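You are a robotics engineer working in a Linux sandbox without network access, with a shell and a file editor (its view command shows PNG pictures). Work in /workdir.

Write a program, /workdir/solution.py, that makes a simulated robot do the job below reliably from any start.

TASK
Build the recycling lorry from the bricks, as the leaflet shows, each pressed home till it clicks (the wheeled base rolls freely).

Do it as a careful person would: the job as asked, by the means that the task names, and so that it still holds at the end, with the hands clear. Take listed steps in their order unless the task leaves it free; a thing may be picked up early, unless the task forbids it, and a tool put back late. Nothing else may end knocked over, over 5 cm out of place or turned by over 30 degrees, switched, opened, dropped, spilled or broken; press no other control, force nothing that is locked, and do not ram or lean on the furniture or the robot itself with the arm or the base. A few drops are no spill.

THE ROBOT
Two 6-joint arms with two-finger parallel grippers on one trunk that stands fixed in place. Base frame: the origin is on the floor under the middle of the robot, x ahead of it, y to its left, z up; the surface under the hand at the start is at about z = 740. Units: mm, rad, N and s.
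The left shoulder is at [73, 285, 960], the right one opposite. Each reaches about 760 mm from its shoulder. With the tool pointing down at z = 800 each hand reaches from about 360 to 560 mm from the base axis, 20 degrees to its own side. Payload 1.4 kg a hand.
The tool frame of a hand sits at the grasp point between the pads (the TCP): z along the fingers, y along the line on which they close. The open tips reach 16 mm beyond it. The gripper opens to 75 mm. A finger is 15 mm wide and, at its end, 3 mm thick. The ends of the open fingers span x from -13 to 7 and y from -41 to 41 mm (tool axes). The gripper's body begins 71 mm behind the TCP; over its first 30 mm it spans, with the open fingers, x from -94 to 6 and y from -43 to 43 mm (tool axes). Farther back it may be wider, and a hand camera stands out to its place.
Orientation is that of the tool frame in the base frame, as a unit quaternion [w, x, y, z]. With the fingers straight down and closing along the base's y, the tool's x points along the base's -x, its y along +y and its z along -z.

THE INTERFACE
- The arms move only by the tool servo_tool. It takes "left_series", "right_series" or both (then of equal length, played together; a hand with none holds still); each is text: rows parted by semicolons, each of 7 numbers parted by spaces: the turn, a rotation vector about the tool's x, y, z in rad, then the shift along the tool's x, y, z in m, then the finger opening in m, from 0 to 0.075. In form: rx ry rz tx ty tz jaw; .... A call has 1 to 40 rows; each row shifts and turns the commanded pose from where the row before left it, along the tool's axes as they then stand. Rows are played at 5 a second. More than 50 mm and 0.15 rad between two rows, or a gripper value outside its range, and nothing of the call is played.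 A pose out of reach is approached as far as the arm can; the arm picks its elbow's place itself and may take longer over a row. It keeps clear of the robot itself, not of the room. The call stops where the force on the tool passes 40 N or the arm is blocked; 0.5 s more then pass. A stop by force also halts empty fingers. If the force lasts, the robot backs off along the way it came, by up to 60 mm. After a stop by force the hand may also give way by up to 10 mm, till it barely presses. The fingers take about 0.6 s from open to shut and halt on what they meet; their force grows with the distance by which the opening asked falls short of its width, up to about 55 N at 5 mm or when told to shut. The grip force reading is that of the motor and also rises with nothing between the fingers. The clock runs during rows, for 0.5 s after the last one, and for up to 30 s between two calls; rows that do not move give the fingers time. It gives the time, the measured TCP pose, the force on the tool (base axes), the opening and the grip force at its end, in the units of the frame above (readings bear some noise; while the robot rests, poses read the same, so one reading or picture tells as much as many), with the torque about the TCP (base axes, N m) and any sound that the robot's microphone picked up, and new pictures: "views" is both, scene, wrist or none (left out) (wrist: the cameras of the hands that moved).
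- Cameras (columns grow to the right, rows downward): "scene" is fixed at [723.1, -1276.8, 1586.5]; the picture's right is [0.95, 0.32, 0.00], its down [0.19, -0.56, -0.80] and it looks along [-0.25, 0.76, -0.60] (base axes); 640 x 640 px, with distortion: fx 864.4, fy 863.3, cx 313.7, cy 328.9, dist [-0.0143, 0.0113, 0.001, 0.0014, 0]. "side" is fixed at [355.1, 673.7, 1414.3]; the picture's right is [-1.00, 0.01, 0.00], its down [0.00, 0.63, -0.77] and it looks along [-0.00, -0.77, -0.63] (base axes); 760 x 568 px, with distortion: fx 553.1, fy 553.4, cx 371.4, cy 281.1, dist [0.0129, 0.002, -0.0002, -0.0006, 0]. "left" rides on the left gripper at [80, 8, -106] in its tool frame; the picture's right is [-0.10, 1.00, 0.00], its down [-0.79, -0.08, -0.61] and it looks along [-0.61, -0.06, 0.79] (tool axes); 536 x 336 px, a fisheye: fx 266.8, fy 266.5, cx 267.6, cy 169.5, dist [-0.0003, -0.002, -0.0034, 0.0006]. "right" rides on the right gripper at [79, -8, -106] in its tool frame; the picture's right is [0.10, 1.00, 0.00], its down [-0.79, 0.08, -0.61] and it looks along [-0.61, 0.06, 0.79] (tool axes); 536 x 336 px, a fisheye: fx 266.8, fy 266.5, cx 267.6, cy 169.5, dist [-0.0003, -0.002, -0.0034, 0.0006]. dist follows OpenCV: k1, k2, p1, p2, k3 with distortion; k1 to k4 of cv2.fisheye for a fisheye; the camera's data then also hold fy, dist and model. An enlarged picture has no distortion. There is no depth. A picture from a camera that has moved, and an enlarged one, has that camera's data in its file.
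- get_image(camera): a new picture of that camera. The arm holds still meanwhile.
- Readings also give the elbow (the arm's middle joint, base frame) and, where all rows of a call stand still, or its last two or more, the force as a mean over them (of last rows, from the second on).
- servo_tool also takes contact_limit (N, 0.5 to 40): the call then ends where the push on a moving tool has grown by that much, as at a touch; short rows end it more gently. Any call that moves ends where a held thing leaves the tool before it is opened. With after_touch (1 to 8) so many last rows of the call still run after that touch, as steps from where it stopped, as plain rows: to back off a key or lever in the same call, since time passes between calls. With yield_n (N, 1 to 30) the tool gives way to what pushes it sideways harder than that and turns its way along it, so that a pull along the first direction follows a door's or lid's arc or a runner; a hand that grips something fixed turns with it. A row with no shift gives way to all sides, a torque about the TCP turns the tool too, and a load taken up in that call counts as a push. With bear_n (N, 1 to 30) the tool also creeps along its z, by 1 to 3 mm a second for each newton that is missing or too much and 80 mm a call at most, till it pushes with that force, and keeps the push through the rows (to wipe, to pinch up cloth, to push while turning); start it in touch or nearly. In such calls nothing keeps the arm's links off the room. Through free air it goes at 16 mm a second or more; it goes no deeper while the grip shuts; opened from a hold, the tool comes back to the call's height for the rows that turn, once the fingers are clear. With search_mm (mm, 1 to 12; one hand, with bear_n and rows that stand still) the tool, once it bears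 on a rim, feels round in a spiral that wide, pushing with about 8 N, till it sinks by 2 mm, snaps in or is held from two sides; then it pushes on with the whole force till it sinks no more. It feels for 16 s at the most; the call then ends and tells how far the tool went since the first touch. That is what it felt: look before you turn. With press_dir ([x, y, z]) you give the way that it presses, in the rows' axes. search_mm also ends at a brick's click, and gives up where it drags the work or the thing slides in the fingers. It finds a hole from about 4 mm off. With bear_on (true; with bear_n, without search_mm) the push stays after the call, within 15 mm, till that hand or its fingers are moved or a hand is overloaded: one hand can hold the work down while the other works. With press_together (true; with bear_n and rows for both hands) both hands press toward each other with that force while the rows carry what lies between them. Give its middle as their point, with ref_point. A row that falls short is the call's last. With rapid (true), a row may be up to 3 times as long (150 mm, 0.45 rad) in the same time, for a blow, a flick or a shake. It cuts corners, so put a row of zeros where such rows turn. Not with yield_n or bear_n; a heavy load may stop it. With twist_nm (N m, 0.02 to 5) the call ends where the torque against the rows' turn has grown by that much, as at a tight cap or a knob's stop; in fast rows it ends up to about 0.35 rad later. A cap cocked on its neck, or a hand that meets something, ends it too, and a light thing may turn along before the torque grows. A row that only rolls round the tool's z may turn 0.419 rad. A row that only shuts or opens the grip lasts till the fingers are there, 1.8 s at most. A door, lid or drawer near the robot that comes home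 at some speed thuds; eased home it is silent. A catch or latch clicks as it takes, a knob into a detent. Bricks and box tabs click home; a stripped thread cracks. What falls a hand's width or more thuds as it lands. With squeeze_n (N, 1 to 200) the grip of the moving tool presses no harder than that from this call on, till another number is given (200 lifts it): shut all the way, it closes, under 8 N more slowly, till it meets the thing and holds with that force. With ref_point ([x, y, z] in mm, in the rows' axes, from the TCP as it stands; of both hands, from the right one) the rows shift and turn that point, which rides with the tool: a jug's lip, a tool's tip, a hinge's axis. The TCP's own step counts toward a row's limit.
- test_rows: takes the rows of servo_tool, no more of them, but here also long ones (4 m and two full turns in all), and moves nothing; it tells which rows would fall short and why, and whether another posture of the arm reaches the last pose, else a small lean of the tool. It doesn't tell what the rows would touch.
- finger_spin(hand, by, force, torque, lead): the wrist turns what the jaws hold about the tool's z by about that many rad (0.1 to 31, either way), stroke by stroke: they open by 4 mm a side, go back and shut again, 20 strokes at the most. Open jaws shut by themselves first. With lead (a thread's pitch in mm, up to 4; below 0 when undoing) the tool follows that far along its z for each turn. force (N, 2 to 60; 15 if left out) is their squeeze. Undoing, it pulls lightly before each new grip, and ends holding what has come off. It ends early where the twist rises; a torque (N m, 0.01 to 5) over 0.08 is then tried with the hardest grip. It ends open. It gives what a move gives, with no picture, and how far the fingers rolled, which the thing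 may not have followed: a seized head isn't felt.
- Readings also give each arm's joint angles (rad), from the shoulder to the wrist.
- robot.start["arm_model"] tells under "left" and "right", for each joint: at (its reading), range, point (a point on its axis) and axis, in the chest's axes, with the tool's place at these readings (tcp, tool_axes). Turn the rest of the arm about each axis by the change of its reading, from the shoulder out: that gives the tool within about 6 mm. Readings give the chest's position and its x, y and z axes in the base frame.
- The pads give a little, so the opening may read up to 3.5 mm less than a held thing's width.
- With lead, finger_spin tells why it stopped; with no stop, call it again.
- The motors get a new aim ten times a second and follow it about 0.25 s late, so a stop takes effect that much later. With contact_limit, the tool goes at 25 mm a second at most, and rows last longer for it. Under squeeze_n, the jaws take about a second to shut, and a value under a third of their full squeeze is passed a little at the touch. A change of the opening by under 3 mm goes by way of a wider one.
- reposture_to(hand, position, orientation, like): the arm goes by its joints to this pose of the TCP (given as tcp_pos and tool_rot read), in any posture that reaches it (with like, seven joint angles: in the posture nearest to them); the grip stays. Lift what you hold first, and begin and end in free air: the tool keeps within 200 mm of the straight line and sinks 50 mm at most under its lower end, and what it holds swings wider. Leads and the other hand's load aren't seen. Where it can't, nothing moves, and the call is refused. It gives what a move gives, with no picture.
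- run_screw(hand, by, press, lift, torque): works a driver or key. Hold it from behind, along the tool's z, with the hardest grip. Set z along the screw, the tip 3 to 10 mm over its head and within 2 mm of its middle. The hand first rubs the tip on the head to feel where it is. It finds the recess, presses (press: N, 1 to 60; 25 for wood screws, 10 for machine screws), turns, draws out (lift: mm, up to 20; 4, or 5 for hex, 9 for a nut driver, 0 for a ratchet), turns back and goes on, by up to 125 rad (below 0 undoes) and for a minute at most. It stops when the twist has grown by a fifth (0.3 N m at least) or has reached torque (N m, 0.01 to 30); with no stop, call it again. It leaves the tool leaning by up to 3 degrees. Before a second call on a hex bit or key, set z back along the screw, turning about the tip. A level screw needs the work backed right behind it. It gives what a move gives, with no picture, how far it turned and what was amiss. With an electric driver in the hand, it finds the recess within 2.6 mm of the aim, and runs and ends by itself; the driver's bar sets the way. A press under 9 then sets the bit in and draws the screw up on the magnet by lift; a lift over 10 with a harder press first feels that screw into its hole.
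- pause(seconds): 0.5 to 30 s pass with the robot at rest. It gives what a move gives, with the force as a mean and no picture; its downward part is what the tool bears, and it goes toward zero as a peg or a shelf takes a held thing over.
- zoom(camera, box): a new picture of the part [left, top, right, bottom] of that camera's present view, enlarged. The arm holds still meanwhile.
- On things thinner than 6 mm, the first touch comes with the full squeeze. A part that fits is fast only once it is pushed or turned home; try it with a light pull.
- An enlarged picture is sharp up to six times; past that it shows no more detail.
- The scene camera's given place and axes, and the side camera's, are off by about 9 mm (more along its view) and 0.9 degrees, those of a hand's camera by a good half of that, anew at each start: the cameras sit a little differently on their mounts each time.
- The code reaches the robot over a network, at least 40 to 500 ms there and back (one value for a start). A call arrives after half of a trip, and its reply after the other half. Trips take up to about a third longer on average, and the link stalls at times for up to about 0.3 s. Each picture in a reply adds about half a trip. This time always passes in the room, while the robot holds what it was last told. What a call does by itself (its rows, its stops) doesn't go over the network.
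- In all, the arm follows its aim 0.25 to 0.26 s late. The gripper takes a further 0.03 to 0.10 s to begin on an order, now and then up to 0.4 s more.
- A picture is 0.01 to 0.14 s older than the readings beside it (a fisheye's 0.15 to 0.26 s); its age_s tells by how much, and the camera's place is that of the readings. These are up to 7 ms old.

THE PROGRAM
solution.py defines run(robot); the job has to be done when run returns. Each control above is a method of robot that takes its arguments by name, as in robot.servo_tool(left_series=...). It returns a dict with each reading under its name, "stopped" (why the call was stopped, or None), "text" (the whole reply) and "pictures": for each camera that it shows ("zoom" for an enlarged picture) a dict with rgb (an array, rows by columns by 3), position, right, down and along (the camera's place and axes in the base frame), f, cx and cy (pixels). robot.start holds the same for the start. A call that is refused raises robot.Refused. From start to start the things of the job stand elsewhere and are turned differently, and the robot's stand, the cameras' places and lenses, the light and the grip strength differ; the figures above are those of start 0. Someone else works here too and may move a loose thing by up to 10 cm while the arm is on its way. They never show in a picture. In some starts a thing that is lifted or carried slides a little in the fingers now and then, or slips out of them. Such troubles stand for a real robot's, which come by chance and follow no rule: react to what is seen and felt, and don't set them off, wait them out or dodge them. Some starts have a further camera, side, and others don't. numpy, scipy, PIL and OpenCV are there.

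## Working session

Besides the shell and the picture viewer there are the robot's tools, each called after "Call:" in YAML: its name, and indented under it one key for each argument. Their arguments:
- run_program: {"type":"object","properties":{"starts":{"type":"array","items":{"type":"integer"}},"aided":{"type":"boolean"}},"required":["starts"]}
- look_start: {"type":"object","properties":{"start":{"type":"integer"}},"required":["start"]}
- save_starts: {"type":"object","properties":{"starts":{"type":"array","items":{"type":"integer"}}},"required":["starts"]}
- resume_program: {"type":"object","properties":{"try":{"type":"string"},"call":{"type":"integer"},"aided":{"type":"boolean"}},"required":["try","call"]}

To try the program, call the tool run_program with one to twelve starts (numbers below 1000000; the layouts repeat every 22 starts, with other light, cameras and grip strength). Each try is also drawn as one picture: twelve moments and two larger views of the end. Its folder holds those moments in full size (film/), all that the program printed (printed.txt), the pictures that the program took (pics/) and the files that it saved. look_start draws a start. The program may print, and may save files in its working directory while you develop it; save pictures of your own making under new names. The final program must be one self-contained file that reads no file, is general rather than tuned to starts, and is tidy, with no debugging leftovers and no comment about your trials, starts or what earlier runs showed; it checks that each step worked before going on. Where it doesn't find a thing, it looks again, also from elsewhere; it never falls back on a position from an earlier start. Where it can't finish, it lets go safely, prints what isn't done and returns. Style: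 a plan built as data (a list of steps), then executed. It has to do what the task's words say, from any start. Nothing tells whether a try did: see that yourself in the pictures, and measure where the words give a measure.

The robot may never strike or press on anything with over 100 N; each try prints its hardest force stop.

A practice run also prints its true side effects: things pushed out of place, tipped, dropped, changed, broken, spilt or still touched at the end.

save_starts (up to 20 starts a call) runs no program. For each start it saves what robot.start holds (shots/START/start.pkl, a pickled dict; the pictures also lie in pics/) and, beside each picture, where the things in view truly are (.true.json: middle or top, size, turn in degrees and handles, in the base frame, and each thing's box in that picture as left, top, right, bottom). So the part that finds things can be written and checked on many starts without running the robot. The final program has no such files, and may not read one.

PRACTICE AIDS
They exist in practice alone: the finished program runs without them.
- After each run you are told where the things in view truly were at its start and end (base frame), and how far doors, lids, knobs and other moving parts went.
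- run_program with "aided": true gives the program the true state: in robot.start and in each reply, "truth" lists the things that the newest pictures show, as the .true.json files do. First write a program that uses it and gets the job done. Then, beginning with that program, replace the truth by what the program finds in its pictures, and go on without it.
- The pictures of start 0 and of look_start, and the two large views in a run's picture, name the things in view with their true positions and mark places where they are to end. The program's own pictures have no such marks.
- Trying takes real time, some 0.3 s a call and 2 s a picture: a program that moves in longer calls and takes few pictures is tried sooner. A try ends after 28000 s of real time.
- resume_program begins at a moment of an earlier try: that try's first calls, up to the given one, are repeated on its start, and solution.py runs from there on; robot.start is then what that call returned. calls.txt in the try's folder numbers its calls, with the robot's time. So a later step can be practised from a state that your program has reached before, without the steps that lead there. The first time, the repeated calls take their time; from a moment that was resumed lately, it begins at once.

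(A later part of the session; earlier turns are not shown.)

```bash
cd /workdir; cat src/d_chain.py src/e_arm.py src/f_spot.py src/g_identify.py
```

```text
# ------------------------------------------------------------------ an arm's joints

JOINTS = [0, 1, 3, 4, 5, 6]  # the entries of the readings that belong to real joints


class Chain:
    """The kinematics of one arm: a swivel, three joints in one upright plane, and a wrist."""

    def __init__(self, model, chest):
        self.rest = np.array(model['at'])[JOINTS]
        self.limits = np.array(model['range'])[JOINTS]
        points = np.array(model['point'])[JOINTS] + chest
        swivel, pitch, _, _, side, roll = unit(np.array(model['axis'])[JOINTS])
        side = unit(side - pitch * (side @ pitch))
        roll = unit(roll - side * (roll @ side))
        points[4:] = points[5] + roll * ((points[4] - points[5]) @ roll)
        self.foot, self.outward = points[0], np.cross(pitch, Z)
        self.points = points - np.outer((points - self.foot) @ pitch, pitch)
        self.axes = np.array([swivel, pitch, pitch, pitch, side, roll])
        axes = Rotation.from_matrix(np.array(model['tool_axes']).T).as_matrix()
        self.tool = pose(np.array(model['tcp']) + chest, axes)

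    def links(self, angles):
        """The tool's pose, and a point and the direction of each joint's axis."""
        frame, points, axes = np.eye(4), [], []
        for change, point, axis in zip(angles - self.rest, self.points, self.axes):
            points.append(apply(frame, point))
            axes.append(frame[:3, :3] @ axis)
            spin = turn(axis * change)
            frame = frame @ pose(point - spin @ point, spin)
        return frame @ self.tool, np.array(points), np.array(axes)

    def jacobian(self, angles, place):
        """How a place that rides with the tool shifts and turns with each joint."""
        _, points, axes = self.links(angles)
        return np.r_[np.cross(axes, place - points).T, axes.T]

    def solve(self, tools):
        """The joint angles nearest to one pose or many, and the room (rad) left to a limit."""
        moves = np.reshape(tools, (-1, 4, 4)) @ inverse(self.tool)
        wrist = moves[:, :3, :3] @ self.points[5] + moves[:, :3, 3] - self.foot
        swivel = np.angle((wrist[:, 0] + 1j * wrist[:, 1]) / complex(*self.outward[:2]))
        spin = Rotation.from_rotvec(np.outer(-swivel, Z)) * Rotation.from_matrix(moves[:, :3, :3])
        pitch, side, roll = spin.as_davenport(self.axes[3:], 'intrinsic').T
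        joints = (self.points - self.foot) @ (self.outward + 1j * Z)
        upper, fore, drop = np.diff(joints[1:5])
        span = length(wrist[:, :2]) + 1j * wrist[:, 2] - drop * np.exp(-1j * pitch) - joints[1]
        cosine = (abs(span) ** 2 - abs(upper) ** 2 - abs(fore) ** 2) / (2 * abs(upper * fore))
        bend = np.arccos(np.clip(cosine, -1, 1))
        elbow = np.maximum(bend, 0.2) + np.angle(fore / upper)
        shoulder = np.angle((upper + fore * np.exp(-1j * elbow)) / span)
        angles = self.rest + np.c_[swivel * self.axes[0, 2], shoulder, elbow,
                                   pitch - shoulder - elbow, side, roll]
        angles = wrap(angles - self.limits.mean(axis=1)) + self.limits.mean(axis=1)
        room = np.minimum(angles - self.limits[:, 0], self.limits[:, 1] - angles).min(axis=1)
        room = np.minimum(room, 0.5 * (bend - 0.2))
        return (angles, room) if np.ndim(tools) == 3 else (angles[0], room[0])


# ------------------------------------------------------------------ an arm, its hand and its camera

STIFFNESS = np.array([80, 80, 80, 10, 10, 10]) * 1e3  # N mm per rad of each joint
DEAD_BAND = np.array([11, 18, -18, 14, 10, 12]) / 1e3  # rad in which friction holds each joint
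TIP = np.array([3.0, 0.0, 16.0])  # the point between the fingertips, in the tool's frame
WIDE = 75.0
DOWN = np.diag([-1.0, 1.0, -1.0])


class Trouble(Exception):
    """A step did not work out."""


class Link:
    """Calls the robot, and keeps count of the parts that it has heard click home."""

    def __init__(self, robot):
        self.robot, self.start = robot, robot.start
        self.clicks = 0  # less the pops of parts that came loose again

    def call(self, tool, **arguments):
        try:
            reply = getattr(self.robot, tool)(**arguments)
        except self.robot.Refused as refusal:
            raise Trouble(f'{tool} was refused: {refusal}') from refusal
        if notes(reply['text']) and (tool == 'servo_tool' or 'heard' in reply['text']): note('    robot:', notes(reply['text']))  #DBG
        heard = ' '.join(re.findall('heard: .*', reply['text']))
        self.clicks += heard.count('click') - heard.count('pop')
        return reply


def hand_pose(tip, yaw=0.0, lean=0.0, roll=0.0):
    """The tool with its fingertips at a place, heading along yaw and leaning out that way."""
    axes = turn(Z * yaw) @ turn(X * roll) @ turn(-Y * lean) @ DOWN
    return pose(np.asarray(tip) - axes @ TIP, axes)


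def hand_points(opening):
    """Points on the fingers, the gripper's body and the camera, in the tool's frame."""
    points = []
    for z, thickness in ((16, 3), (7, 4.5), (-2, 6), (-12, 8), (-25, 11), (-38, 14)):
        for x in np.linspace(z - 17, 6.5, 2 + (16 - z) // 16):
            points += [(x, side * (opening / 2 + out), z) for side in (-1, 1) for out in (0, thickness)]
    points += itertools.product((-94, -60, -27, 6), (-43, -15, 15, 43), (-52,))
    points += itertools.product((-94, 6), (-60, 60), (-100,))
    points += itertools.product((73, 87, 101), (-22, 0, 22), (-107, -135))
    return np.array(points, float)


def finger_screens(opening):
    """The fingers and the gripper's body as solids in the tool's frame, to mask them in pictures."""
    solids = [[(1, 0, 0, -6.5), (0, 0, 1, -16), (-1, 0, 1, -17), (0, 0, -1, -75),
               (0, -side, 0, opening / 2), (0, side, 0.22, -opening / 2 - 6.5)] for side in (-1, 1)]
    solids.append([(1, 0, 0, -8), (0, 0, 1, 66), (0, 1, 0, -65), (0, -1, 0, -65),
                   (-1, 0, 0, -95), (0, 0, -1, -100)])
    solids = [planes / length(planes[:, :3])[:, None] for planes in np.array(solids, float)]
    return Body(np.zeros((0, 4, 3)), solids, np.zeros((0, 3)))


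def camera_pose(picture):
    axes = np.c_[picture['right'], picture['down'], picture['along']]
    return pose(picture['position'], Rotation.from_matrix(axes).as_matrix())


class Arm:
    """Moves one arm in true poses; `errors` tells how they differ from its readings."""

    def __init__(self, link, side):
        self.link, self.side, start = link, side, link.start
        self.chain = Chain(start['arm_model'][side], np.array(start['chest position']))
        self.sign = np.sign(self.chain.foot[1])
        self.errors = np.zeros(21)  # the mount's shift and turn, joint offsets, play, camera's turn
        self.sight = np.zeros(3)  # how far the camera sits from its given place
        self.jaw, self.trims = WIDE, 0
        self.command = self._reading(start)
        self._take(start)
        self.lens = start['pictures'][side]
        self.mount = inverse(self.command) @ camera_pose(self.lens)
        self._map_sight()

    def _reading(self, reply):
        w, x, y, z = reply[self.side + '_tool_rot']
        return pose(reply[self.side + '_tcp_pos'], Rotation.from_quat([x, y, z, w]).as_matrix())

    def _take(self, reply):
        self.reading = self._reading(reply)
        self.angles, self.aim = self.chain.solve(np.array([self.reading, self.command]))[0]
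        self.strain = np.tanh((self.aim - self.angles) / 0.003)
        self.opening = reply[self.side + '_opening']
        self.force = np.array(reply[self.side + '_contact_force'])  #DBG

    # ---- true poses and joint readings

    @property
    def base(self):
        foot = pose(self.chain.foot)
        return nudged(foot, self.errors[:6]) @ inverse(foot)

    @property
    def eye(self):
        """The camera's pose in the tool's frame."""
        return pose(TIP, turn(self.errors[18:])) @ pose(self.sight - TIP) @ self.mount

    @property
    def tool(self):
        return self.tool_at(self.angles, self.strain)

    @property
    def camera(self):
        return self.tool @ self.eye

    @property
    def aimed(self):
        return self.tool_at(self.aim)

    def tool_at(self, angles, strain=0.0):
        return self.base @ self.chain.links(angles + self.errors[6:12] + self.errors[12:18] * strain)[0]

    def solve(self, tools):
        angles, room = self.chain.solve(inverse(self.base) @ tools)
        return angles - self.errors[6:12], room

    def heading(self, place):
        """The direction from the shoulder to a place."""
        return np.arctan2(*(place - self.chain.foot)[1::-1])

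    # ---- moving

    def _rows(self, aims, command):
        """The rows that lead through the joint aims, and the commanded pose after each."""
        rows, commands = [], []
        for angles in aims:
            goal = self.chain.links(np.clip(angles, *(self.chain.limits + [0.01, -0.01]).T))[0]
            step = difference(command, goal)
            for left in range(int(max(length(step[:3]) / 48, length(step[3:]) / 0.145)) + 1, 0, -1):
                step = difference(command, goal) / left
                step = np.r_[step[:3].round(1), step[3:].round(4)]
                command = nudged(command, step)
                rows.append(' '.join(f'{v:.4f}' for v in (*step[3:], *step[:3] / 1e3, self.jaw / 1e3)))
                commands.append(command)
        return rows, commands

    def play(self, aims, jaw=None):
        """Plays joint aims, one a row."""
        self.jaw = self.jaw if jaw is None else float(np.clip(jaw, 0, WIDE))
        rows, commands = self._rows(aims, self.command)
        for first in range(0, len(rows), 40):
            reply = self.link.call('servo_tool', **{self.side + '_series': ';'.join(rows[first:first + 40])})
            self.command = commands[:first + 40][-1]
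            self._take(reply)
            halted = reply['stopped'] or ('out of reach' in reply['text'] and 'out of reach')
            if halted or length(self.reading[:3, 3] - self.command[:3, 3]) > 28:
                note('    reset', sd(difference(self.command, self.reading)))  #DBG
                self.command, self.trims = self.reading, 0
                self._take(reply)
                raise Trouble(f'the {self.side} arm stopped: {halted or "it is far off its aim"}')

    def allows(self, aims):
        """Whether the robot can take these joint aims without meeting itself."""
        command, rows = self.command, []
        for angles in aims:
            goal = self.chain.links(angles)[0]
            step, command = difference(command, goal), goal
            rows.append(' '.join(f'{v:.5f}' for v in (*step[3:], *step[:3] / 1e3, self.jaw / 1e3)))
        return 'fall short' not in self.link.call('test_rows', **{self.side + '_series': ';'.join(rows)})['text']

    def swing(self, start, end):
        """Poses along the way between two poses on which all joints turn evenly."""
        first, last = self.solve(np.array([start, end]))[0]
        count = int(max(np.abs(last - first) / [0.09, 0.11, 0.11, 0.13, 0.13, 0.13])) + 1
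        return [self.tool_at(first + (last - first) * k / count) for k in range(count + 1)]

    def swaying(self, tools, swings):
        """Joint aims along a path that swing about it, by so many dead bands in each row.

        The swings keep the joints slipping, so that their friction leaves no offset."""
        signs = (-1) ** np.arange(len(tools))
        return list(self.solve(np.array(tools))[0] + np.outer(swings * signs, DEAD_BAND))

    def easing(self, tool, drop=0.0):
        """Joint aims that sink onto a pose and then swing about it less and less."""
        heights = drop * np.linspace(1, 0, 1 + int(np.ceil(drop / 8)))[1:] ** 1.5
        swings = np.r_[np.full(len(heights), 1.3), np.linspace(1.4, 0, 14)]
        return self.swaying([shifted(tool, Z * z) for z in (*heights, *[0] * 14)], swings)

    def trim(self):
        """After easing in free air: takes up what lies between the command and the readings."""
        offset = difference(self.command, self.reading)
        self.trims = self.trims + 1 if length(offset[:3]) < 5 else 0
        note('    trim', sd(offset))  #DBG
        self.command = nudged(self.command, offset * np.clip(1 / (self.trims + 0.5), 0.1, 1))
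        self.aim = self.chain.solve(self.command)[0]

    def pushing(self, angles, force, place):
        """The aim at which the arm, held at these angles, puts this force on that place."""
        jacobian = self.chain.jacobian(angles + self.errors[6:12], apply(inverse(self.base), place))
        return angles + jacobian[:3].T @ force / STIFFNESS

    # ---- looking

    def pixel(self, points):
        """Where points in the camera's frame lie in its whole fisheye picture."""
        off_axis = np.arctan2(length(points[..., :2]), points[..., 2])[..., None]
        off_axis = off_axis * np.polyval([*self.lens['dist'][::-1], 1], off_axis ** 2)
        focal = [self.lens['f'], self.lens['fy']]
        return off_axis * unit(points[..., :2]) * focal + [self.lens['cx'], self.lens['cy']]

    def _map_sight(self):
        """Notes for every fourth pixel how far (rad) it is from the open hand or the picture's rim."""
        rows, columns = np.indices(np.array(self.lens['rgb'].shape[:2]) // 4) * 4 + 2
        spokes = (np.dstack([columns, rows]).reshape(-1, 2) - [self.lens['cx'], self.lens['cy']]) / self.lens['f']
        rays = np.c_[unit(spokes) * np.sin(length(spokes))[:, None], np.cos(length(spokes))]
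        free = ~finger_screens(WIDE).hides(apply(self.eye, 400 * rays), self.eye[:3, 3], 2.0)
        free = (free & (rays[:, 2] > 0.5)).reshape(rows.shape).astype(np.uint8)
        self._sight_map = cv2.distanceTransform(np.pad(free, 1), cv2.DIST_L2, 5) * 4 / self.lens['f']

    def sees(self, points):
        """For points in the camera's frame: the radius (mm) about each that the open hand leaves in view."""
        cells = np.clip(self.pixel(points) // 4 + 1, 0, np.array(self._sight_map.shape[::-1]) - 1).astype(int)
        return self._sight_map[cells[..., 1], cells[..., 0]] * length(points)

    def look(self, place, radius):
        """An enlarged picture of a ball about a true place."""
        point = apply(inverse(self.camera), place)
        size = np.array(self.lens['rgb'].shape[1::-1])
        half = round(min(self.lens['f'] * np.arctan2(radius, length(point)), size[1] / 2))
        middle = np.clip(self.pixel(point), half, size - half).round()
        box = [int(v) for v in (*(middle - half), *(middle + half))]
        picture = self.link.call('zoom', camera=self.side, box=box)['pictures']['zoom']
        view = View(picture)
        view.arm, view.strain = self, self.strain
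        view.angles = self.chain.solve(camera_pose(picture) @ inverse(self.mount))[0]
        view.screens.append((finger_screens(self.opening).moved(inverse(self.eye)), 1.5))
        return view

    def camera_of(self, view):
        return self.tool_at(view.angles, view.strain) @ self.eye

    def look_at_tips(self):
        return self.look(apply(self.tool, TIP), 55)

    def fit_tips(self, views):
        """Sets the camera's place from the open fingertips, which are dark in every view."""
        greys = [cv2.GaussianBlur(view.rgb.max(axis=2).astype(np.float32), (0, 0), 1) for view in views]
        grey = np.max([grey / np.percentile(grey, 70) for grey in greys], axis=0)
        _, labels, stats, _ = cv2.connectedComponentsWithStats((grey < 0.55).astype(np.uint8))
        dark = np.argwhere((labels > 0) & (stats[labels, cv2.CC_STAT_AREA] > 3000))[:, ::-1]
        view, tool, rays = views[0], inverse(self.eye), []
        for side in (-1, 1):
            tip = np.array([6.0, side * (self.opening / 2 + 1.2), 16.0])
            expected = view.project(apply(tool, tip))
            onward = unit(expected - view.project(apply(tool, tip - [6, 0, 8])))
            pixels = dark[length(dark - expected) < 110]
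            if not len(pixels):
                return False
            ahead = pixels @ onward
            end = pixels[ahead > ahead.max() - 5].mean(axis=0)
            rays.append(view.rays(end + onward * (ahead.max() - end @ onward)))
        span = tool[:3, 1] * (self.opening + 2.4)
        ends = np.linalg.lstsq(np.c_[-rays[0], rays[1]], span, rcond=None)[0][:, None] * rays
        sight = self.sight + [6, 0, 16] - apply(self.eye, ends.mean(axis=0))
        if length(ends[1] - ends[0] - span) > 2.0 or length(sight) > 20:
            return False
        self.sight = sight
        self._map_sight()
        return True


# ------------------------------------------------------------------ spotting things in a whole picture

TABLE, BOARD = 740.0, 749.0  # the heights of the two surfaces
AREA = np.array([[120, -820], [760, 520]])  # the part of the room in which things are sought


class Overview:
    """A hand camera's whole picture, to be redrawn from above."""

    def __init__(self, arm):
        self.arm, self.angles, self.strain = arm, arm.angles, arm.strain
        self.rgb = arm.link.call('get_image', camera=arm.side)['pictures'][arm.side]['rgb']

    def from_above(self, low, high, level, scale=4):
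        """The picture on a level between two corners (rows run along y), and where it is valid.

        It has so many pixels to 4 mm."""
        cells, camera = (np.subtract(high, low) // 4).astype(int), self.arm.camera_of(self)
        xs, ys = np.meshgrid(*(low[k] + 1.5 + 4 * np.arange(cells[k]) for k in (0, 1)))
        points = np.dstack([xs, ys, np.full(xs.shape, level)])
        seen = apply(inverse(camera), points)
        valid = (self.arm.sees(seen) > 0) & (unit(camera[:3, 3] - points)[..., 2] > 0.5)
        pixels = cv2.resize(self.arm.pixel(seen).astype(np.float32), tuple(cells * scale))
        valid = cv2.resize(valid.astype(np.float32), tuple(cells * scale)) > 0.5
        return cv2.remap(self.rgb, pixels, None, cv2.INTER_CUBIC), valid

    def hints(self, middle, radius, ground):
        """Places that look like a part or like the base on that ground: strength, kind, place and yaw."""
        level = ground + 13
        eye = self.arm.camera_of(self)[:3, 3]
        low, high = np.clip([middle[:2] - radius, middle[:2] + radius], *AREA).round()
        if (high - low).min() < 80:
            return []
        rgb, valid = self.from_above(low, high, level)
        field = edge_field(rgb, 1.0, valid)
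        field = field[..., :2] / (field[..., 2:] + 40) * valid[..., None]
        offsets = np.mgrid[-7:8, -7:8][::-1]
        spokes = offsets[0] + 1j * offsets[1]
        ring = np.exp(-0.5 * (abs(spokes) - 4.0) ** 2 / 1.2) * np.exp(2j * np.angle(spokes))
        ring /= abs(ring).sum()
        studs = cv2.filter2D(field[..., 0], -1, ring.real) + cv2.filter2D(field[..., 1], -1, ring.imag)
        studs = cv2.dilate(studs, np.ones((3, 3)))
        maps = np.dstack([cv2.GaussianBlur(field, (0, 0), 0.8), studs, length(field)])[::2, ::2]
        deck = (eye[2] - level) / (eye[2] - BOARD - BASE_DECK - STUD_HEIGHT)
        found = []
        for kind, scores, yaws in match_outlines(np.ascontiguousarray(maps), deck):
            peaks = (scores == cv2.dilate(scores, np.ones((17, 17)))) & (scores > 0.2)
            for row, column in np.argwhere(peaks):
                place = np.r_[low + [2 * column, 2 * row], level]
                if kind == 'base':
                    place = eye + (place - eye) / deck
                found.append((scores[row, column], kind, place, yaws[row, column]))
        return sorted(found, key=lambda hint: -hint[0])


def match_outlines(maps, deck):
    """For small parts and for the base: the best match at each cell (2 mm) and its yaw."""
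    height, width = maps.shape[:2]
    best = {kind: np.zeros((2, height, width), np.float32) for kind in ('part', 'base')}

    def at(image, dx, dy):
        return np.roll(image, (-round(dy / 2), -round(dx / 2)), axis=(0, 1))

    for yaw in np.arange(30) * np.pi / 30:
        cosine, sine = np.cos(yaw), np.sin(yaw)
        spin = np.array([[cosine, sine], [-sine, cosine]])
        size = np.ceil(abs(spin) @ [width, height]).astype(int)
        warp = np.c_[spin, size / 2 - spin @ [width / 2, height / 2]]
        turned = cv2.warpAffine(maps, warp, tuple(size))
        across = turned[..., 0] * np.float32(np.cos(2 * yaw)) + turned[..., 1] * np.float32(np.sin(2 * yaw))
        long = np.sqrt(np.maximum(cv2.blur(across, (1, 21)), 0))
        studs = turned[..., 2]
        row = studs + at(studs, 0, PITCH) + at(studs, 0, -PITCH)
        scores = []
        for half, pattern in ((16, (at(row, 8, 0) + at(row, -8, 0)) / 6), (8.6, row / 4)):
            short = np.sqrt(np.maximum(cv2.blur(-across, (int(half) - 1, 1)), 0))
            sides = (at(long, half, 0) + at(long, -half, 0)) * (at(short, 0, 24) + at(short, 0, -24))
            scores.append(sides / 4 + pattern)
            if half == 16:
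                plain = np.clip(1 - cv2.blur(turned[..., 3], (9, 17)) / 0.12, 0, 1)
                scores[-1] += 0.7 * plain * sides / 4
        row = studs + at(studs, 0, PITCH * deck) + at(studs, 0, -PITCH * deck)
        lattice = sum(at(row, (k - 5.5) * PITCH * deck, 0) for k in range(12)) / 36
        for kind, score in (('part', np.maximum(*scores)), ('base', lattice)):
            score = cv2.warpAffine(score, warp, (width, height), flags=cv2.INTER_LINEAR | cv2.WARP_INVERSE_MAP)
            better = score > best[kind][0]
            best[kind][0][better], best[kind][1][better] = score[better], yaw
    return [(kind, *found) for kind, found in best.items()]


# ------------------------------------------------------------------ telling what a thing is

HALF_TURN = flat(0, 0, 0, np.pi)
UPRIGHT, ON_SIDE = [np.zeros(3)], [Y * np.pi / 2, -Y * np.pi / 2]
STANCES = {'brick': UPRIGHT, 'plate': UPRIGHT, 'tile': UPRIGHT, 'base': UPRIGHT,
           'slope': [np.zeros(3), Z * np.pi], 'bar': UPRIGHT + ON_SIDE}
ANY_WAY = STANCES['slope'] + ON_SIDE + [X * np.pi / 2, -X * np.pi / 2, Y * np.pi]
COLOURS = {'green': (18, 110, 48), 'red': (178, 24, 14), 'yellow': (205, 142, 12),
           'blue': (12, 62, 135), 'light blue': (105, 152, 188), 'white': (215, 208, 195),
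           'black': (10, 9, 9), 'purple': (90, 42, 125), 'brown': (95, 54, 22),
           'orange': (228, 110, 24), 'grey': (158, 154, 154)}
SPARE_COLOURS = ('purple', 'brown')
ONLY_COLOUR = {'plate': 'white', 'tile': 'grey', 'slope': 'orange', 'bar': 'orange'}


def evidence(view, body, frame):
    """How much more of a body's outline the picture bears out than chance would."""
    return float((view.support(body, frame)[1] - 0.33).sum())


def shapes_for(view, place):
    """The shapes that the colour at a hint allows."""
    pixel = view.project(apply(inverse(view.arm.camera_of(view)), place))
    patch = cv2.getRectSubPix(view.rgb, (61, 61), tuple(np.clip(pixel, 0, view.size).tolist()))
    red, green, blue = patch.reshape(-1, 3).T + 4.0
    shapes = ['brick']
    if np.mean((blue < 0.6 * red) & (green > 0.25 * red) & (green < 0.75 * red) & (red > 60)) > 0.2:
        shapes += ['slope', 'bar']
    if np.mean((patch.min(axis=2) > 0.65 * patch.max(axis=2)).ravel() & (green > 45)) > 0.4:
        shapes += ['tile', 'plate']
    return shapes


def identify(view, place, yaw, stances, ground):
    """The evidence, score, shape and pose (camera frame) of the best explanation for a hint."""
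    camera = view.arm.camera_of(view)
    eye, fits = camera[:3, 3], []
    for shape, stance in ((shape, stance) for shape in stances for stance in stances[shape]):
        body, size, guesses = SHAPES[shape], np.array(SIZES[shape]), []
        height = abs(turn(stance)[2]) @ size
        top = eye + (place - eye) * (ground - 2 + height - eye[2]) / (place[2] - eye[2])
        for heading in [yaw] if shape == 'base' else [yaw, yaw + np.pi / 2]:
            for spin, tilt in ((0, 0 * X), (1, 0 * X), (-1, 0 * X), (0, X), (0, -X), (0, Y), (0, -Y)):
                wobble = np.arctan2(8 if tilt.any() else 4, size.max() / 2 + 4)
                axes = turn(Z * (heading + spin * wobble)) @ turn(tilt * wobble) @ turn(stance)
                guess = inverse(camera) @ pose(top - Z * height / 2, axes) @ pose(-Z * size[2] / 2)
                guesses += view.slide(body, guess, 15, 2)
        guesses.sort(key=lambda guess: -guess[0])
        for _, frame in guesses[:4 if len(stances[shape]) == 1 else 2]:
            frame, score = view.fit(body, frame, 2.5)
            if 0.45 < score < 0.75:
                frame, score = view.fit(body, frame, 1.5)
            fits.append((evidence(view, body, frame), score, shape, frame))
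            if score > 0.78:
                break
    return max(fits, key=lambda fit: fit[0], default=(0.0, 0.0, None, None))


def best_slot(view, body, frame, margin=0.0):
    """Studs repeat, so a fit of the base may be some studs out: tries the places beside it."""
    for _ in range(4):
        fits = [view.fit(body, frame @ pose(shift * PITCH), 1.0)[0] for shift in (0 * X, X, -X, Y, -Y)]
        weights = np.array([evidence(view, body, fit) for fit in fits])
        if margin: note('    slots', (weights - weights[0]).round(), round(weights[0]))  #DBG
        best = np.argmax(weights + margin * np.eye(5)[0])
        frame = fits[best]
        if best == 0:
            break
    return frame, view.score(body, frame)


def tint(view, shape, frame):
    """The colour of the side of a part that faces upward."""
    size, up = np.array(SIZES[shape]), (view.arm.camera_of(view) @ frame)[2, :3]
    shares = np.array(list(itertools.product(np.linspace(-0.38, 0.38, 7), repeat=3)))
    shares[:, abs(up).argmax()] = 0.4 * np.sign(up[abs(up).argmax()])
    points = apply(frame, (shares + Z / 2) * size)
    pixels = np.clip(view.project(points).round().astype(int), 0, view.size - 1)
    keep = ~view.screens[0][0].hides(points, np.zeros(3), 1.5)
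    pixels = pixels[keep] if keep.any() else pixels
    return np.median(view.rgb[pixels[:, 1], pixels[:, 0]], axis=0)


def unlikeness(seen, colour):
    """How badly a colour, lit more or less brightly and with some gloss, explains a tint."""
    reference = np.array(COLOURS[colour], float)
    noise = 5 + 0.045 * seen.max()
    slopes = np.r_[np.c_[reference, np.ones(3)] / noise, [[1 / 0.18, 0], [0, 1 / 25]]]
    misses = np.r_[(seen - reference) / noise, 0, 0.3]
    misses -= slopes @ np.linalg.lstsq(slopes, misses, rcond=None)[0]
    return misses @ misses
```

```bash
cd /workdir; cat src/h_world.py src/i_plan.py
```

```text
# ------------------------------------------------------------------ the things and where they lie

ERROR_SPREAD = np.r_[8, 5, 5, 0.01, 0.025, 0.012, [0.02] * 6, [0.002] * 6, [0.005] * 3]


class Thing:
    """A part or the base, with the sightings of it since it last moved."""

    def __init__(self, shape, frame):
        self.shape, self.frame, self.body = shape, frame, SHAPES[shape]
        self.sightings, self.tints, self.weight = [], [], 0.0
        self.load = []  # for the base: the shape and seat of each part on it
        self.lost = False

    def __str__(self):
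        return f'the {self.colour} {self.shape}'

    @property
    def middle(self):
        return middle_of(self.shape, self.frame)

    @property
    def corners(self):
        return apply(self.frame, CORNERS * SIZES[self.shape])

    @property
    def upright(self):
        return self.frame[2, 2] > 0.8

    @property
    def colour(self):
        if self.shape != 'brick':
            return ONLY_COLOUR.get(self.shape, 'dark grey')
        return min((colour for colour in COLOURS if colour not in ('orange', 'grey')),
                   key=lambda colour: sum(np.log1p(unlikeness(seen, colour)) for seen in self.tints))

    def resting(self):
        """A frame under its middle whose z is the thing's most upward axis, and its sizes in that."""
        up = self.frame[2, :3]
        z = np.eye(3)[abs(up).argmax()] * np.sign(up[abs(up).argmax()])
        y = Z if z[1] else Y
        axes = np.c_[np.cross(y, z), y, z]
        size = abs(axes.T) @ SIZES[self.shape]
        return pose(self.middle, self.frame[:3, :3] @ axes) @ pose(-Z * size[2] / 2), size

    def boxes(self):
        """Upright boxes that hold it: x, y, yaw, half length, half width and top."""
        frame, size = self.resting()
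        yaw, studs = yaw_of(frame), STUD_HEIGHT * (self.shape != 'tile')
        grow = abs(frame[:2, 2] @ frame[:2, :2]) * size[2] / 2 + studs * (not self.upright) * X[:2]
        boxes = [(*self.middle[:2], yaw, *(size[:2] / 2 + grow), self.corners[:, 2].max() + studs * self.upright)]
        if self.shape == 'base':
            for end in (-1, 1):
                x, y, top = apply(frame, [end * 80, 0, BASE_DECK])
                boxes.append((x, y, yaw, 18, TRACK / 2, top))
        for shape, seat in self.load:
            boxes += Thing(shape, self.frame @ seat).boxes()
        return boxes

    def like(self, frame):
        """Of the two ways round that look the same, the one nearer to this thing's pose."""
        flipped = self.shape != 'slope' and frame[:3, 1] @ self.frame[:3, 1] < 0
        return frame @ HALF_TURN if flipped else frame

    def sighted(self, view, seen):
        camera = view.arm.camera_of(view)
        seen = inverse(camera) @ self.like(camera @ seen)
        ray = seen[:3, :3].T @ unit(seen[:3, 3])
        vague = length(seen[:3, 3]) / 300 * (1.6 if self.shape in ('tile', 'bar') else 1.0)
        weight = np.eye(6) / (0.007 + 0.007 * vague) ** 2
        weight[:3, :3] = np.linalg.inv(np.eye(3) * 1.4 ** 2 + np.outer(ray, ray) * (1.5 * vague ** 2) ** 2)
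        self.sightings.append((view.arm, view.angles, view.strain, seen, weight))


def error_slopes(arm, angles, strain, frame):
    """How a pose that the camera sees shifts and turns, along its own axes, with each error."""
    tool, points, axes = arm.chain.links(angles + arm.errors[6:12] + arm.errors[12:18] * strain)
    base = arm.base
    tool, points, axes = base @ tool, apply(base, points), axes @ base[:3, :3].T
    points = np.r_[[arm.chain.foot] * 3, points, points, [apply(tool, TIP)] * 3]
    axes = np.r_[np.eye(3), axes, axes * strain[:, None], tool[:3, :3].T]
    twists = np.r_[np.eye(3, 6), np.c_[np.cross(axes, frame[:3, 3] - points), axes]]
    return np.r_[frame[:3, :3].T @ twists[:, :3].T, frame[:3, :3].T @ twists[:, 3:].T]


def calibrate(arms, things, doubts):
    """Sets the arms' errors and the things' poses so that all sightings agree.

    Most things lie flat on the board; doubts say, round by round, how far off they may seem."""
    columns = {arm: slice(21 * k, 21 * k + 21) for k, arm in enumerate(arms)}
    for doubt in doubts:
        normal = np.diag(np.tile(1 / ERROR_SPREAD ** 2, len(arms)))
        push = -normal @ np.concatenate([arm.errors for arm in arms])
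        blocks = []
        for thing in things:
            own, cross, pull = np.eye(6) * 1e-6, np.zeros((len(push), 6)), np.zeros(6)
            for arm, angles, strain, seen, weight in thing.sightings:
                frame = arm.tool_at(angles, strain) @ arm.eye @ seen
                miss, slopes = difference(thing.frame, frame), error_slopes(arm, angles, strain, frame)
                weight = weight / (1 + miss @ weight @ miss / (12 * doubt ** 2))
                normal[columns[arm], columns[arm]] += slopes.T @ weight @ slopes
                push[columns[arm]] -= slopes.T @ weight @ miss
                cross[columns[arm]] -= slopes.T @ weight
                own += weight
                pull += weight @ miss
            up = thing.frame[2, :3]
            if up[2] > 0.9 and thing.sightings:
                miss = np.array([thing.frame[2, 3] - BOARD, -up[1], up[0]])
                spread = np.array([1.3, 0.012, 0.012]) * doubt
                stiffness = 9 / spread ** 2 / (1 + ((miss / spread) ** 2).sum() / 3) ** 2
                own[2:5, 2:5] += np.diag(stiffness)
                pull[2:5] += stiffness * miss * [-1, 1, 1]
            own = np.linalg.inv(own)
            normal -= cross @ own @ cross.T
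            push -= cross @ own @ pull
            blocks.append((own, cross, pull))
        step = np.linalg.solve(normal, push)
        for arm in arms:
            arm.errors = arm.errors + step[columns[arm]]
        for thing, (own, cross, pull) in zip(things, blocks):
            thing.frame = nudged(thing.frame, own @ (pull - cross.T @ step))


def box_gap(points, box):
    """The distance from points to an upright box that reaches down to the table (below 0 inside)."""
    x, y, yaw, half_x, half_y, top = box
    local = (points - [x, y, top]) @ turn(Z * yaw)
    over = np.concatenate([abs(local[..., :2]) - [half_x, half_y], local[..., 2:]], axis=-1)
    return length(np.maximum(over, 0)) + np.minimum(over.max(axis=-1), 0)


class World:
    """What is known of the things, and of the board with its green mat."""

    def __init__(self, arms):
        self.arms = arms
        self.things, self.former, self.overviews = [], [], []
        self.mat = None  # a box, as in Thing.boxes
        self.near, self.far = 200.0, 460.0  # the mat's ends along x; cautious till it is seen

    @property
    def base(self):
        return max((t for t in self.things if t.shape == 'base'), key=lambda t: t.weight, default=None)

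    def calibrate(self, doubts=(1,)):
        calibrate(self.arms, [thing for thing in self.things + self.former if thing.sightings], doubts)

    def moved(self, thing, frame):
        """Keeps a thing's old sightings for the calibration, and puts it elsewhere."""
        if len(thing.sightings) > 1:
            self.former.append(Thing(thing.shape, thing.frame))
            self.former[-1].sightings = thing.sightings
        thing.frame, thing.sightings = frame, []

    def add(self, view, shape, seen, weight, colour):
        """Takes in a sighting, as of a known thing if one like it lies there."""
        frame = view.arm.camera_of(view) @ seen
        gate = 20 if view.arm.errors.any() else 45
        alike = [t for t in self.things if t.shape == shape and length(t.frame[:3, 3] - frame[:3, 3]) < gate
                 and length(difference(t.frame, t.like(frame))[3:]) < 0.17]
        thing = min(alike, key=lambda t: length(t.frame[:3, 3] - frame[:3, 3]), default=None)
        if thing is None:
            thing = Thing(shape, frame)
            self.things.append(thing)
        thing.sighted(view, seen)
        thing.tints.append(colour)
        thing.weight += weight

    def likely(self):
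        """The things that lie on the ground, without those that overlap a better founded one."""
        kept = []
        for thing in sorted(self.things, key=lambda t: (t is not self.base, -t.weight)):
            place = np.r_[thing.middle[:2], TABLE]
            if (TABLE - 7 < thing.corners[:, 2].min() < BOARD + 6 and place[0] < self.far + 25
                    and all(box_gap(place, other.boxes()[0]) > 3 for other in kept)
                    and (thing.shape != 'base' or thing is self.base)):
                kept.append(thing)
        return kept

    def find_mat(self):
        """Finds the mat as the dull green patch in all overviews."""
        green = seen = 0
        for overview in self.overviews:
            rgb, valid = overview.from_above(*AREA, BOARD, 1)
            red, middle, blue = (rgb + 1.0).transpose(2, 0, 1)
            excess = 1 - (red + blue) / (2 * middle)
            green += valid & (excess > 0.09) & (excess < 0.4) & (abs(red - blue) < 0.35 * middle) & (middle > 45)
            seen += valid
        mask = cv2.morphologyEx((green > 0.45 * seen).astype(np.uint8), cv2.MORPH_OPEN, np.ones((5, 5)))
        count, labels, stats, _ = cv2.connectedComponentsWithStats(mask)
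        large = [k for k in range(1, count) if stats[k, cv2.CC_STAT_AREA] > 150]
        if large:
            cells = np.argwhere(np.isin(labels, large))[:, ::-1] * 4 + AREA[0] + 1.5
            (x, y), size, yaw = cv2.minAreaRect(cells.astype(np.float32))
            size = size if abs(wrap(yaw, 180)) < 45 else size[::-1]
            self.mat = (x, y, wrap(yaw, 90) * DEG, size[0] / 2, size[1] / 2, BOARD)
            self.near, self.far = cells[:, 0].min(), max(cells[:, 0].max(), 460.0)

    # ---- room to move

    def on_mat(self, points):
        """How far inside the mat's edge points lie, seen from above."""
        return -box_gap(points * [1, 1, 0], self.mat)

    def ground(self, points):
        x, y, yaw, half_x, half_y, top = self.mat
        board = (x - 14 * np.cos(yaw), y - 14 * np.sin(yaw), yaw, half_x + 18, half_y + 4, top)
        return np.where(box_gap(points * [1, 1, 0], board) < 0, BOARD, TABLE)

    def beyond(self, points):
        """How far points reach toward the leaflet, which leans back behind the board."""
        return points[..., 0] - (self.far + 25 + 0.5 * (points[..., 2] - TABLE))

    def obstacles(self, without=()):
        """The boxes of the things, and that of the bins which stand left of the robot."""
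        bins = (self.near - 350, 740, 0, 300, 300, 910)
        return [bins] + [box for thing in self.things if thing not in without for box in thing.boxes()]

    def gap(self, points, without=()):
        """For each set of points (the last axis but one) its least distance from anything, up to 40 mm."""
        gap = np.minimum(-0.9 * self.beyond(points), 40)
        for box in self.obstacles(without):
            close = (points[..., 2] < box[5] + 40) & (abs(points[..., 1] - box[1]) < max(box[3:5]) * 1.5 + 40)
            gap[close] = np.minimum(gap[close], box_gap(points[close], box))
        return gap.min(axis=-1)

    def lift(self, points, without=(), margin=28.0):
        """For each set of points how far it must rise to pass over everything near it."""
        floor = np.full(points.shape[:-1], BOARD)
        for box in self.obstacles(without):
            floor = np.where(box_gap(points * [1, 1, 0], box) < 25, np.maximum(floor, box[5]), floor)
        return np.maximum(floor + margin - points[..., 2], 0).max(axis=-1)


# ------------------------------------------------------------------ choosing grips, spots and ways

def carried(tools, points):
    """Points that ride with the tool, for each of many poses of it."""
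    return points @ tools[:, :3, :3].transpose(0, 2, 1) + tools[:, None, :3, 3]


def awkwardness(world, arm, tools, opening, without=(), limit=9.0):
    """For each pose of the tool a cost: for joints near their ends and for things near the hand."""
    room = arm.solve(tools)[1]
    cost = np.where(room > 0.04, (np.maximum(0.3 - room, 0) / 0.15) ** 2, np.inf)
    open_ = np.flatnonzero(cost < limit)
    for batch in np.array_split(open_, len(open_) // 200 + 1):
        points = carried(tools[batch], hand_points(opening))
        gap = world.gap(points, without)
        sunk = (world.ground(points) + 8 * (hand_points(opening)[:, 2] < -45) - points[..., 2]).max(axis=1)
        crowding = np.where(points[..., 2] < 930, 190 - points[..., 0], 0).max(axis=1)
        cost[batch] += ((np.maximum(5 - gap, 0) / 2.5) ** 2 + (np.maximum(sunk - 1, 0) / 2) ** 2
                        + (np.maximum(crowding, 0) / 40) ** 2)
    return cost


def grip(size, quarter=0, lean=12 * DEG, roll=0.0, along=0.0):
    """The tool's pose for holding a box of this size, and the width that lies between the fingers."""
    width, height = size[1 - quarter % 2], size[2]
    tip = 0.0 if height < 10 else min(5.0, height - 13) if height < 30 else height - 13
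    tip = max(tip - 0.5 * width * abs(np.sin(roll)), (0.5 * width + 8) * abs(np.sin(roll)))
    along += 0.7 * (lean - 16 * DEG) * min(height - tip, 14)
    tool = hand_pose([along, 0, tip + 3.7 * abs(np.sin(lean))], 0, lean, roll)
    return flat(0, 0, 0, quarter * np.pi / 2) @ tool, width


class Grip:
    """One way to take hold of a thing; `tool` is in the thing's own frame."""

    def __init__(self, arm, tool, width, opening, cost):
        self.arm, self.tool, self.width, self.opening, self.cost = arm, tool, width, opening, cost


def grips(world, arm, thing, building):
    """The ways in which an arm can take a thing, the best first; fewer will do for building."""
    frame, size = thing.resting()
    if building:
        choices = itertools.product((0, 2), (12, 4, 20, 26), (0,), (0,))
    elif thing.shape == 'base':
        choices = itertools.product((0, 2), (0, 12, 25, 35, 45), (0, -8, 8, -16, 16, -24, 24), (0, -45, 45))
    else:
        choices = itertools.product(range(4), (-24, -12, 0, 12, 24, 35, 45), (0, -10, 10, -20, 20), (0, -7, 7))
    tools, widths, costs = [], [], []
    for quarter, lean, roll, along in choices:
        tool, width = grip(size, quarter, lean * DEG, roll * DEG, along)
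        if abs(along) < size[quarter % 2] / 2 - 6 and (size[2] > 10 or abs(roll) < 15):
            tools.append(tool)
            widths.append(width)
            costs.append(((lean - 12) / (12 if building else 35)) ** 2 + abs(roll) / 6 + 0.5 * (along != 0))
    tools, widths, found = frame @ np.array(tools), np.array(widths), []
    for width, (slack, price) in itertools.product(set(widths), ((16, 0.0), (9, 0.5))):
        chosen = np.flatnonzero(widths == width)
        total = awkwardness(world, arm, tools[chosen], width + slack, [thing]) + np.take(costs, chosen) + price
        found += [Grip(arm, inverse(thing.frame) @ tools[k], width, width + slack, cost)
                  for k, cost in zip(chosen, total) if cost < 25]
    return sorted(found, key=lambda found: found.cost)


def varied(options):
    """The grips without those that are much like a better one."""
    kept = []
    for option in options:
        if all(np.trace(option.tool[:3, :3].T @ other.tool[:3, :3]) < 1 + 2 * np.cos(11 * DEG)
               or length(option.tool[:3, 3] - other.tool[:3, 3]) > 25 for other in kept):
            kept.append(option)
    return kept[:50]


def spots(world, shape, without, spacing, yaws):
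    """Level poses on the mat, and the room that a thing of this shape has about it at each."""
    half = np.array([96, TRACK / 2] if shape == 'base' else [20, 20])
    outline = np.array([(x, y, 5) for x in np.linspace(-half[0], half[0], 3 + int(half[0]) // 12)
                        for y in (-half[1], 0, half[1])])
    frames = np.array([flat(x, y, BOARD, yaw) for x in np.arange(world.near, world.far, spacing)
                       for y in np.arange(-600, 200, spacing) if np.hypot(x - 60, abs(y) - 300) < 600
                       for yaw in yaws])
    frames = frames[world.on_mat(carried(frames, outline)).min(axis=1) > 8]
    batches = np.array_split(frames, len(frames) // 1000 + 1)
    return frames, np.concatenate([world.gap(carried(batch, outline), without) for batch in batches])


def berth_box(frame):
    return (*frame[:2, 3], yaw_of(frame), SIZES['base'][0] / 2, TRACK / 2, BOARD)


def stages(world, builder, thing, berth):
    """Poses at which a part may be put down for the builder to take, with their costs, the best first."""
    frames, room = spots(world, thing.shape, [thing], 18, [0.0])
    room = np.minimum(room, box_gap(frames[:, :3, 3] * [1, 1, 0], berth_box(berth)) - 35)
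    reach = length(frames[:, :2, 3] - builder.chain.foot[:2])
    keep = (room > 12) & (reach < 570)
    turns = np.array([flat(0, 0, 0, yaw) for yaw in np.arange(12) * np.pi / 6])
    frames = (frames[keep, None] @ turns).reshape(-1, 4, 4)
    room, reach = np.repeat(room[keep], 12), np.repeat(reach[keep], 12)
    direct = np.min([awkwardness(world, builder, frames @ grip(SIZES[thing.shape], quarter)[0], 64, [thing], 3)
                     for quarter in (0, 2)], axis=0)
    cost = np.minimum(direct, 4 + np.maximum(reach - 450, 0) / 40) + ((40 - room) / 20) ** 2
    order = np.argsort(cost)
    return frames[order], cost[order]


def berths(world, builder):
    """Poses at which the lorry may be built, with their costs, the best first."""
    base = world.base
    spares = [t for t in world.things if t.colour in SPARE_COLOURS]
    frames, room = spots(world, 'base', [base], 15, np.arange(-6, 7) * 8 * DEG + np.pi / 2)
    if tilt_of(base.frame) < 1.5 * DEG and world.on_mat(base.corners).min() > 12:
        here = flat(*base.frame[:2, 3], BOARD, yaw_of(base.frame))
        frames, room = np.r_[[here], frames], np.r_[40, room]
        room[0] = 40 + 1e-3
    spoke = frames[:, :2, 3] - builder.chain.foot[:2]
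    skew = np.arcsin(np.clip((unit(spoke) * frames[:, :2, 0]).sum(axis=1), -1, 1))
    cost = (((length(spoke) - 365) / 50) ** 2 + (skew / 0.3) ** 2 + (spoke[:, 1] / 200) ** 2
            + (np.maximum(40 - room, 0) / 25) ** 2 + 2.0 * (room < 15) - 1.5 * (room > 40))
    for spare in spares:
        local = abs((spare.middle - frames[:, :3, 3])[:, None] @ frames[:, :3, :2])[:, 0]
        cost[(local < [96 + 45, TRACK / 2 + 45]).all(axis=1)] = np.inf
    order = np.argsort(cost)[:300]
    frames, cost = frames[order], cost[order]
    tools = np.array([flat(x, 0, z) @ grip(SIZES['brick'], quarter)[0]
                      for x in (-80, 80) for z in (32, 140) for quarter in (0, 2)])
    room = builder.solve((frames[:, None] @ tools).reshape(-1, 4, 4))[1].reshape(len(frames), -1)
    cost = cost + (np.maximum(0.25 - room, 0) ** 2).mean(axis=1) / 0.1 ** 2
    order = np.argsort(cost)
    return frames[order], cost[order]


def releases(world, arm, thing, held, opening, targets, costs):
    """The best way to put a held thing down at one of the targets: cost, tool and target.

    It may be let go with a slant, from which it settles; one that lies on its head goes on its side."""
    size, corners = SIZES[thing.shape], CORNERS * SIZES[thing.shape]
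    stance = np.eye(4)
    if held[2, 2] > 0.6:
        stance = pose(Z * size[0] / 2, turn(Y * np.pi / 2 * np.sign(held[2, 0]))) @ pose(-Z * size[2] / 2)
    closing, best = (stance @ inverse(held))[:3, 1], (np.inf, None, None)
    for slant in (0,) if thing.shape == 'base' else (0, -9, 9, -18, 18):
        frame = pose(axes=turn(closing * slant * DEG)) @ stance
        tips = apply(frame @ inverse(held), hand_points(arm.opening)[:8])
        frame = shifted(frame, -Z * min(apply(frame, corners)[:, 2].min(), tips[:, 2].min()))
        tools = targets @ frame @ inverse(held)
        room = arm.solve(tools)[1]
        total = costs + (slant / 12) ** 2 + (np.maximum(0.3 - room, 0) / 0.15) ** 2
        chosen = np.argsort(np.where(room > 0.04, total, np.inf))[:40]
        total = costs[chosen] + (slant / 12) ** 2 + awkwardness(world, arm, tools[chosen], opening, [thing])
        if len(chosen) and total.min() < best[0]:
            k = chosen[total.argmin()]
            best = (total.min(), tools[k], targets[k] @ stance)
    return best


def way(world, arm, goal, load=None, without=()):
    """Joint aims from the arm's aim to a goal, passing over all things and short of the leaflet."""
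    points = hand_points(max(arm.opening, 60)) if load is None else np.r_[hand_points(60), load]
    tools = np.array(arm.swing(arm.aimed, goal))
    if length(goal[:2, 3] - arm.aimed[:2, 3]) < 15 and len(tools) < 3:
        return list(arm.solve(tools[1:])[0])
    lift = world.lift(carried(tools, points), without)
    lift = np.array([(lift - 5 * np.maximum(abs(np.arange(len(lift)) - k) - 1, 0)).max() for k in range(len(lift))])
    tools[:, 2, 3] += lift
    tools[1:-1, 0, 3] -= np.maximum(world.beyond(carried(tools, points)).max(axis=1) + 10, 0)[1:-1]
    aims = list(arm.solve(tools)[0])
    return aims[:1] * (2 * (lift[0] > 3)) + aims[1:] + aims[-1:] * int(lift[-1] > 3) + [arm.solve(goal)[0]]
```

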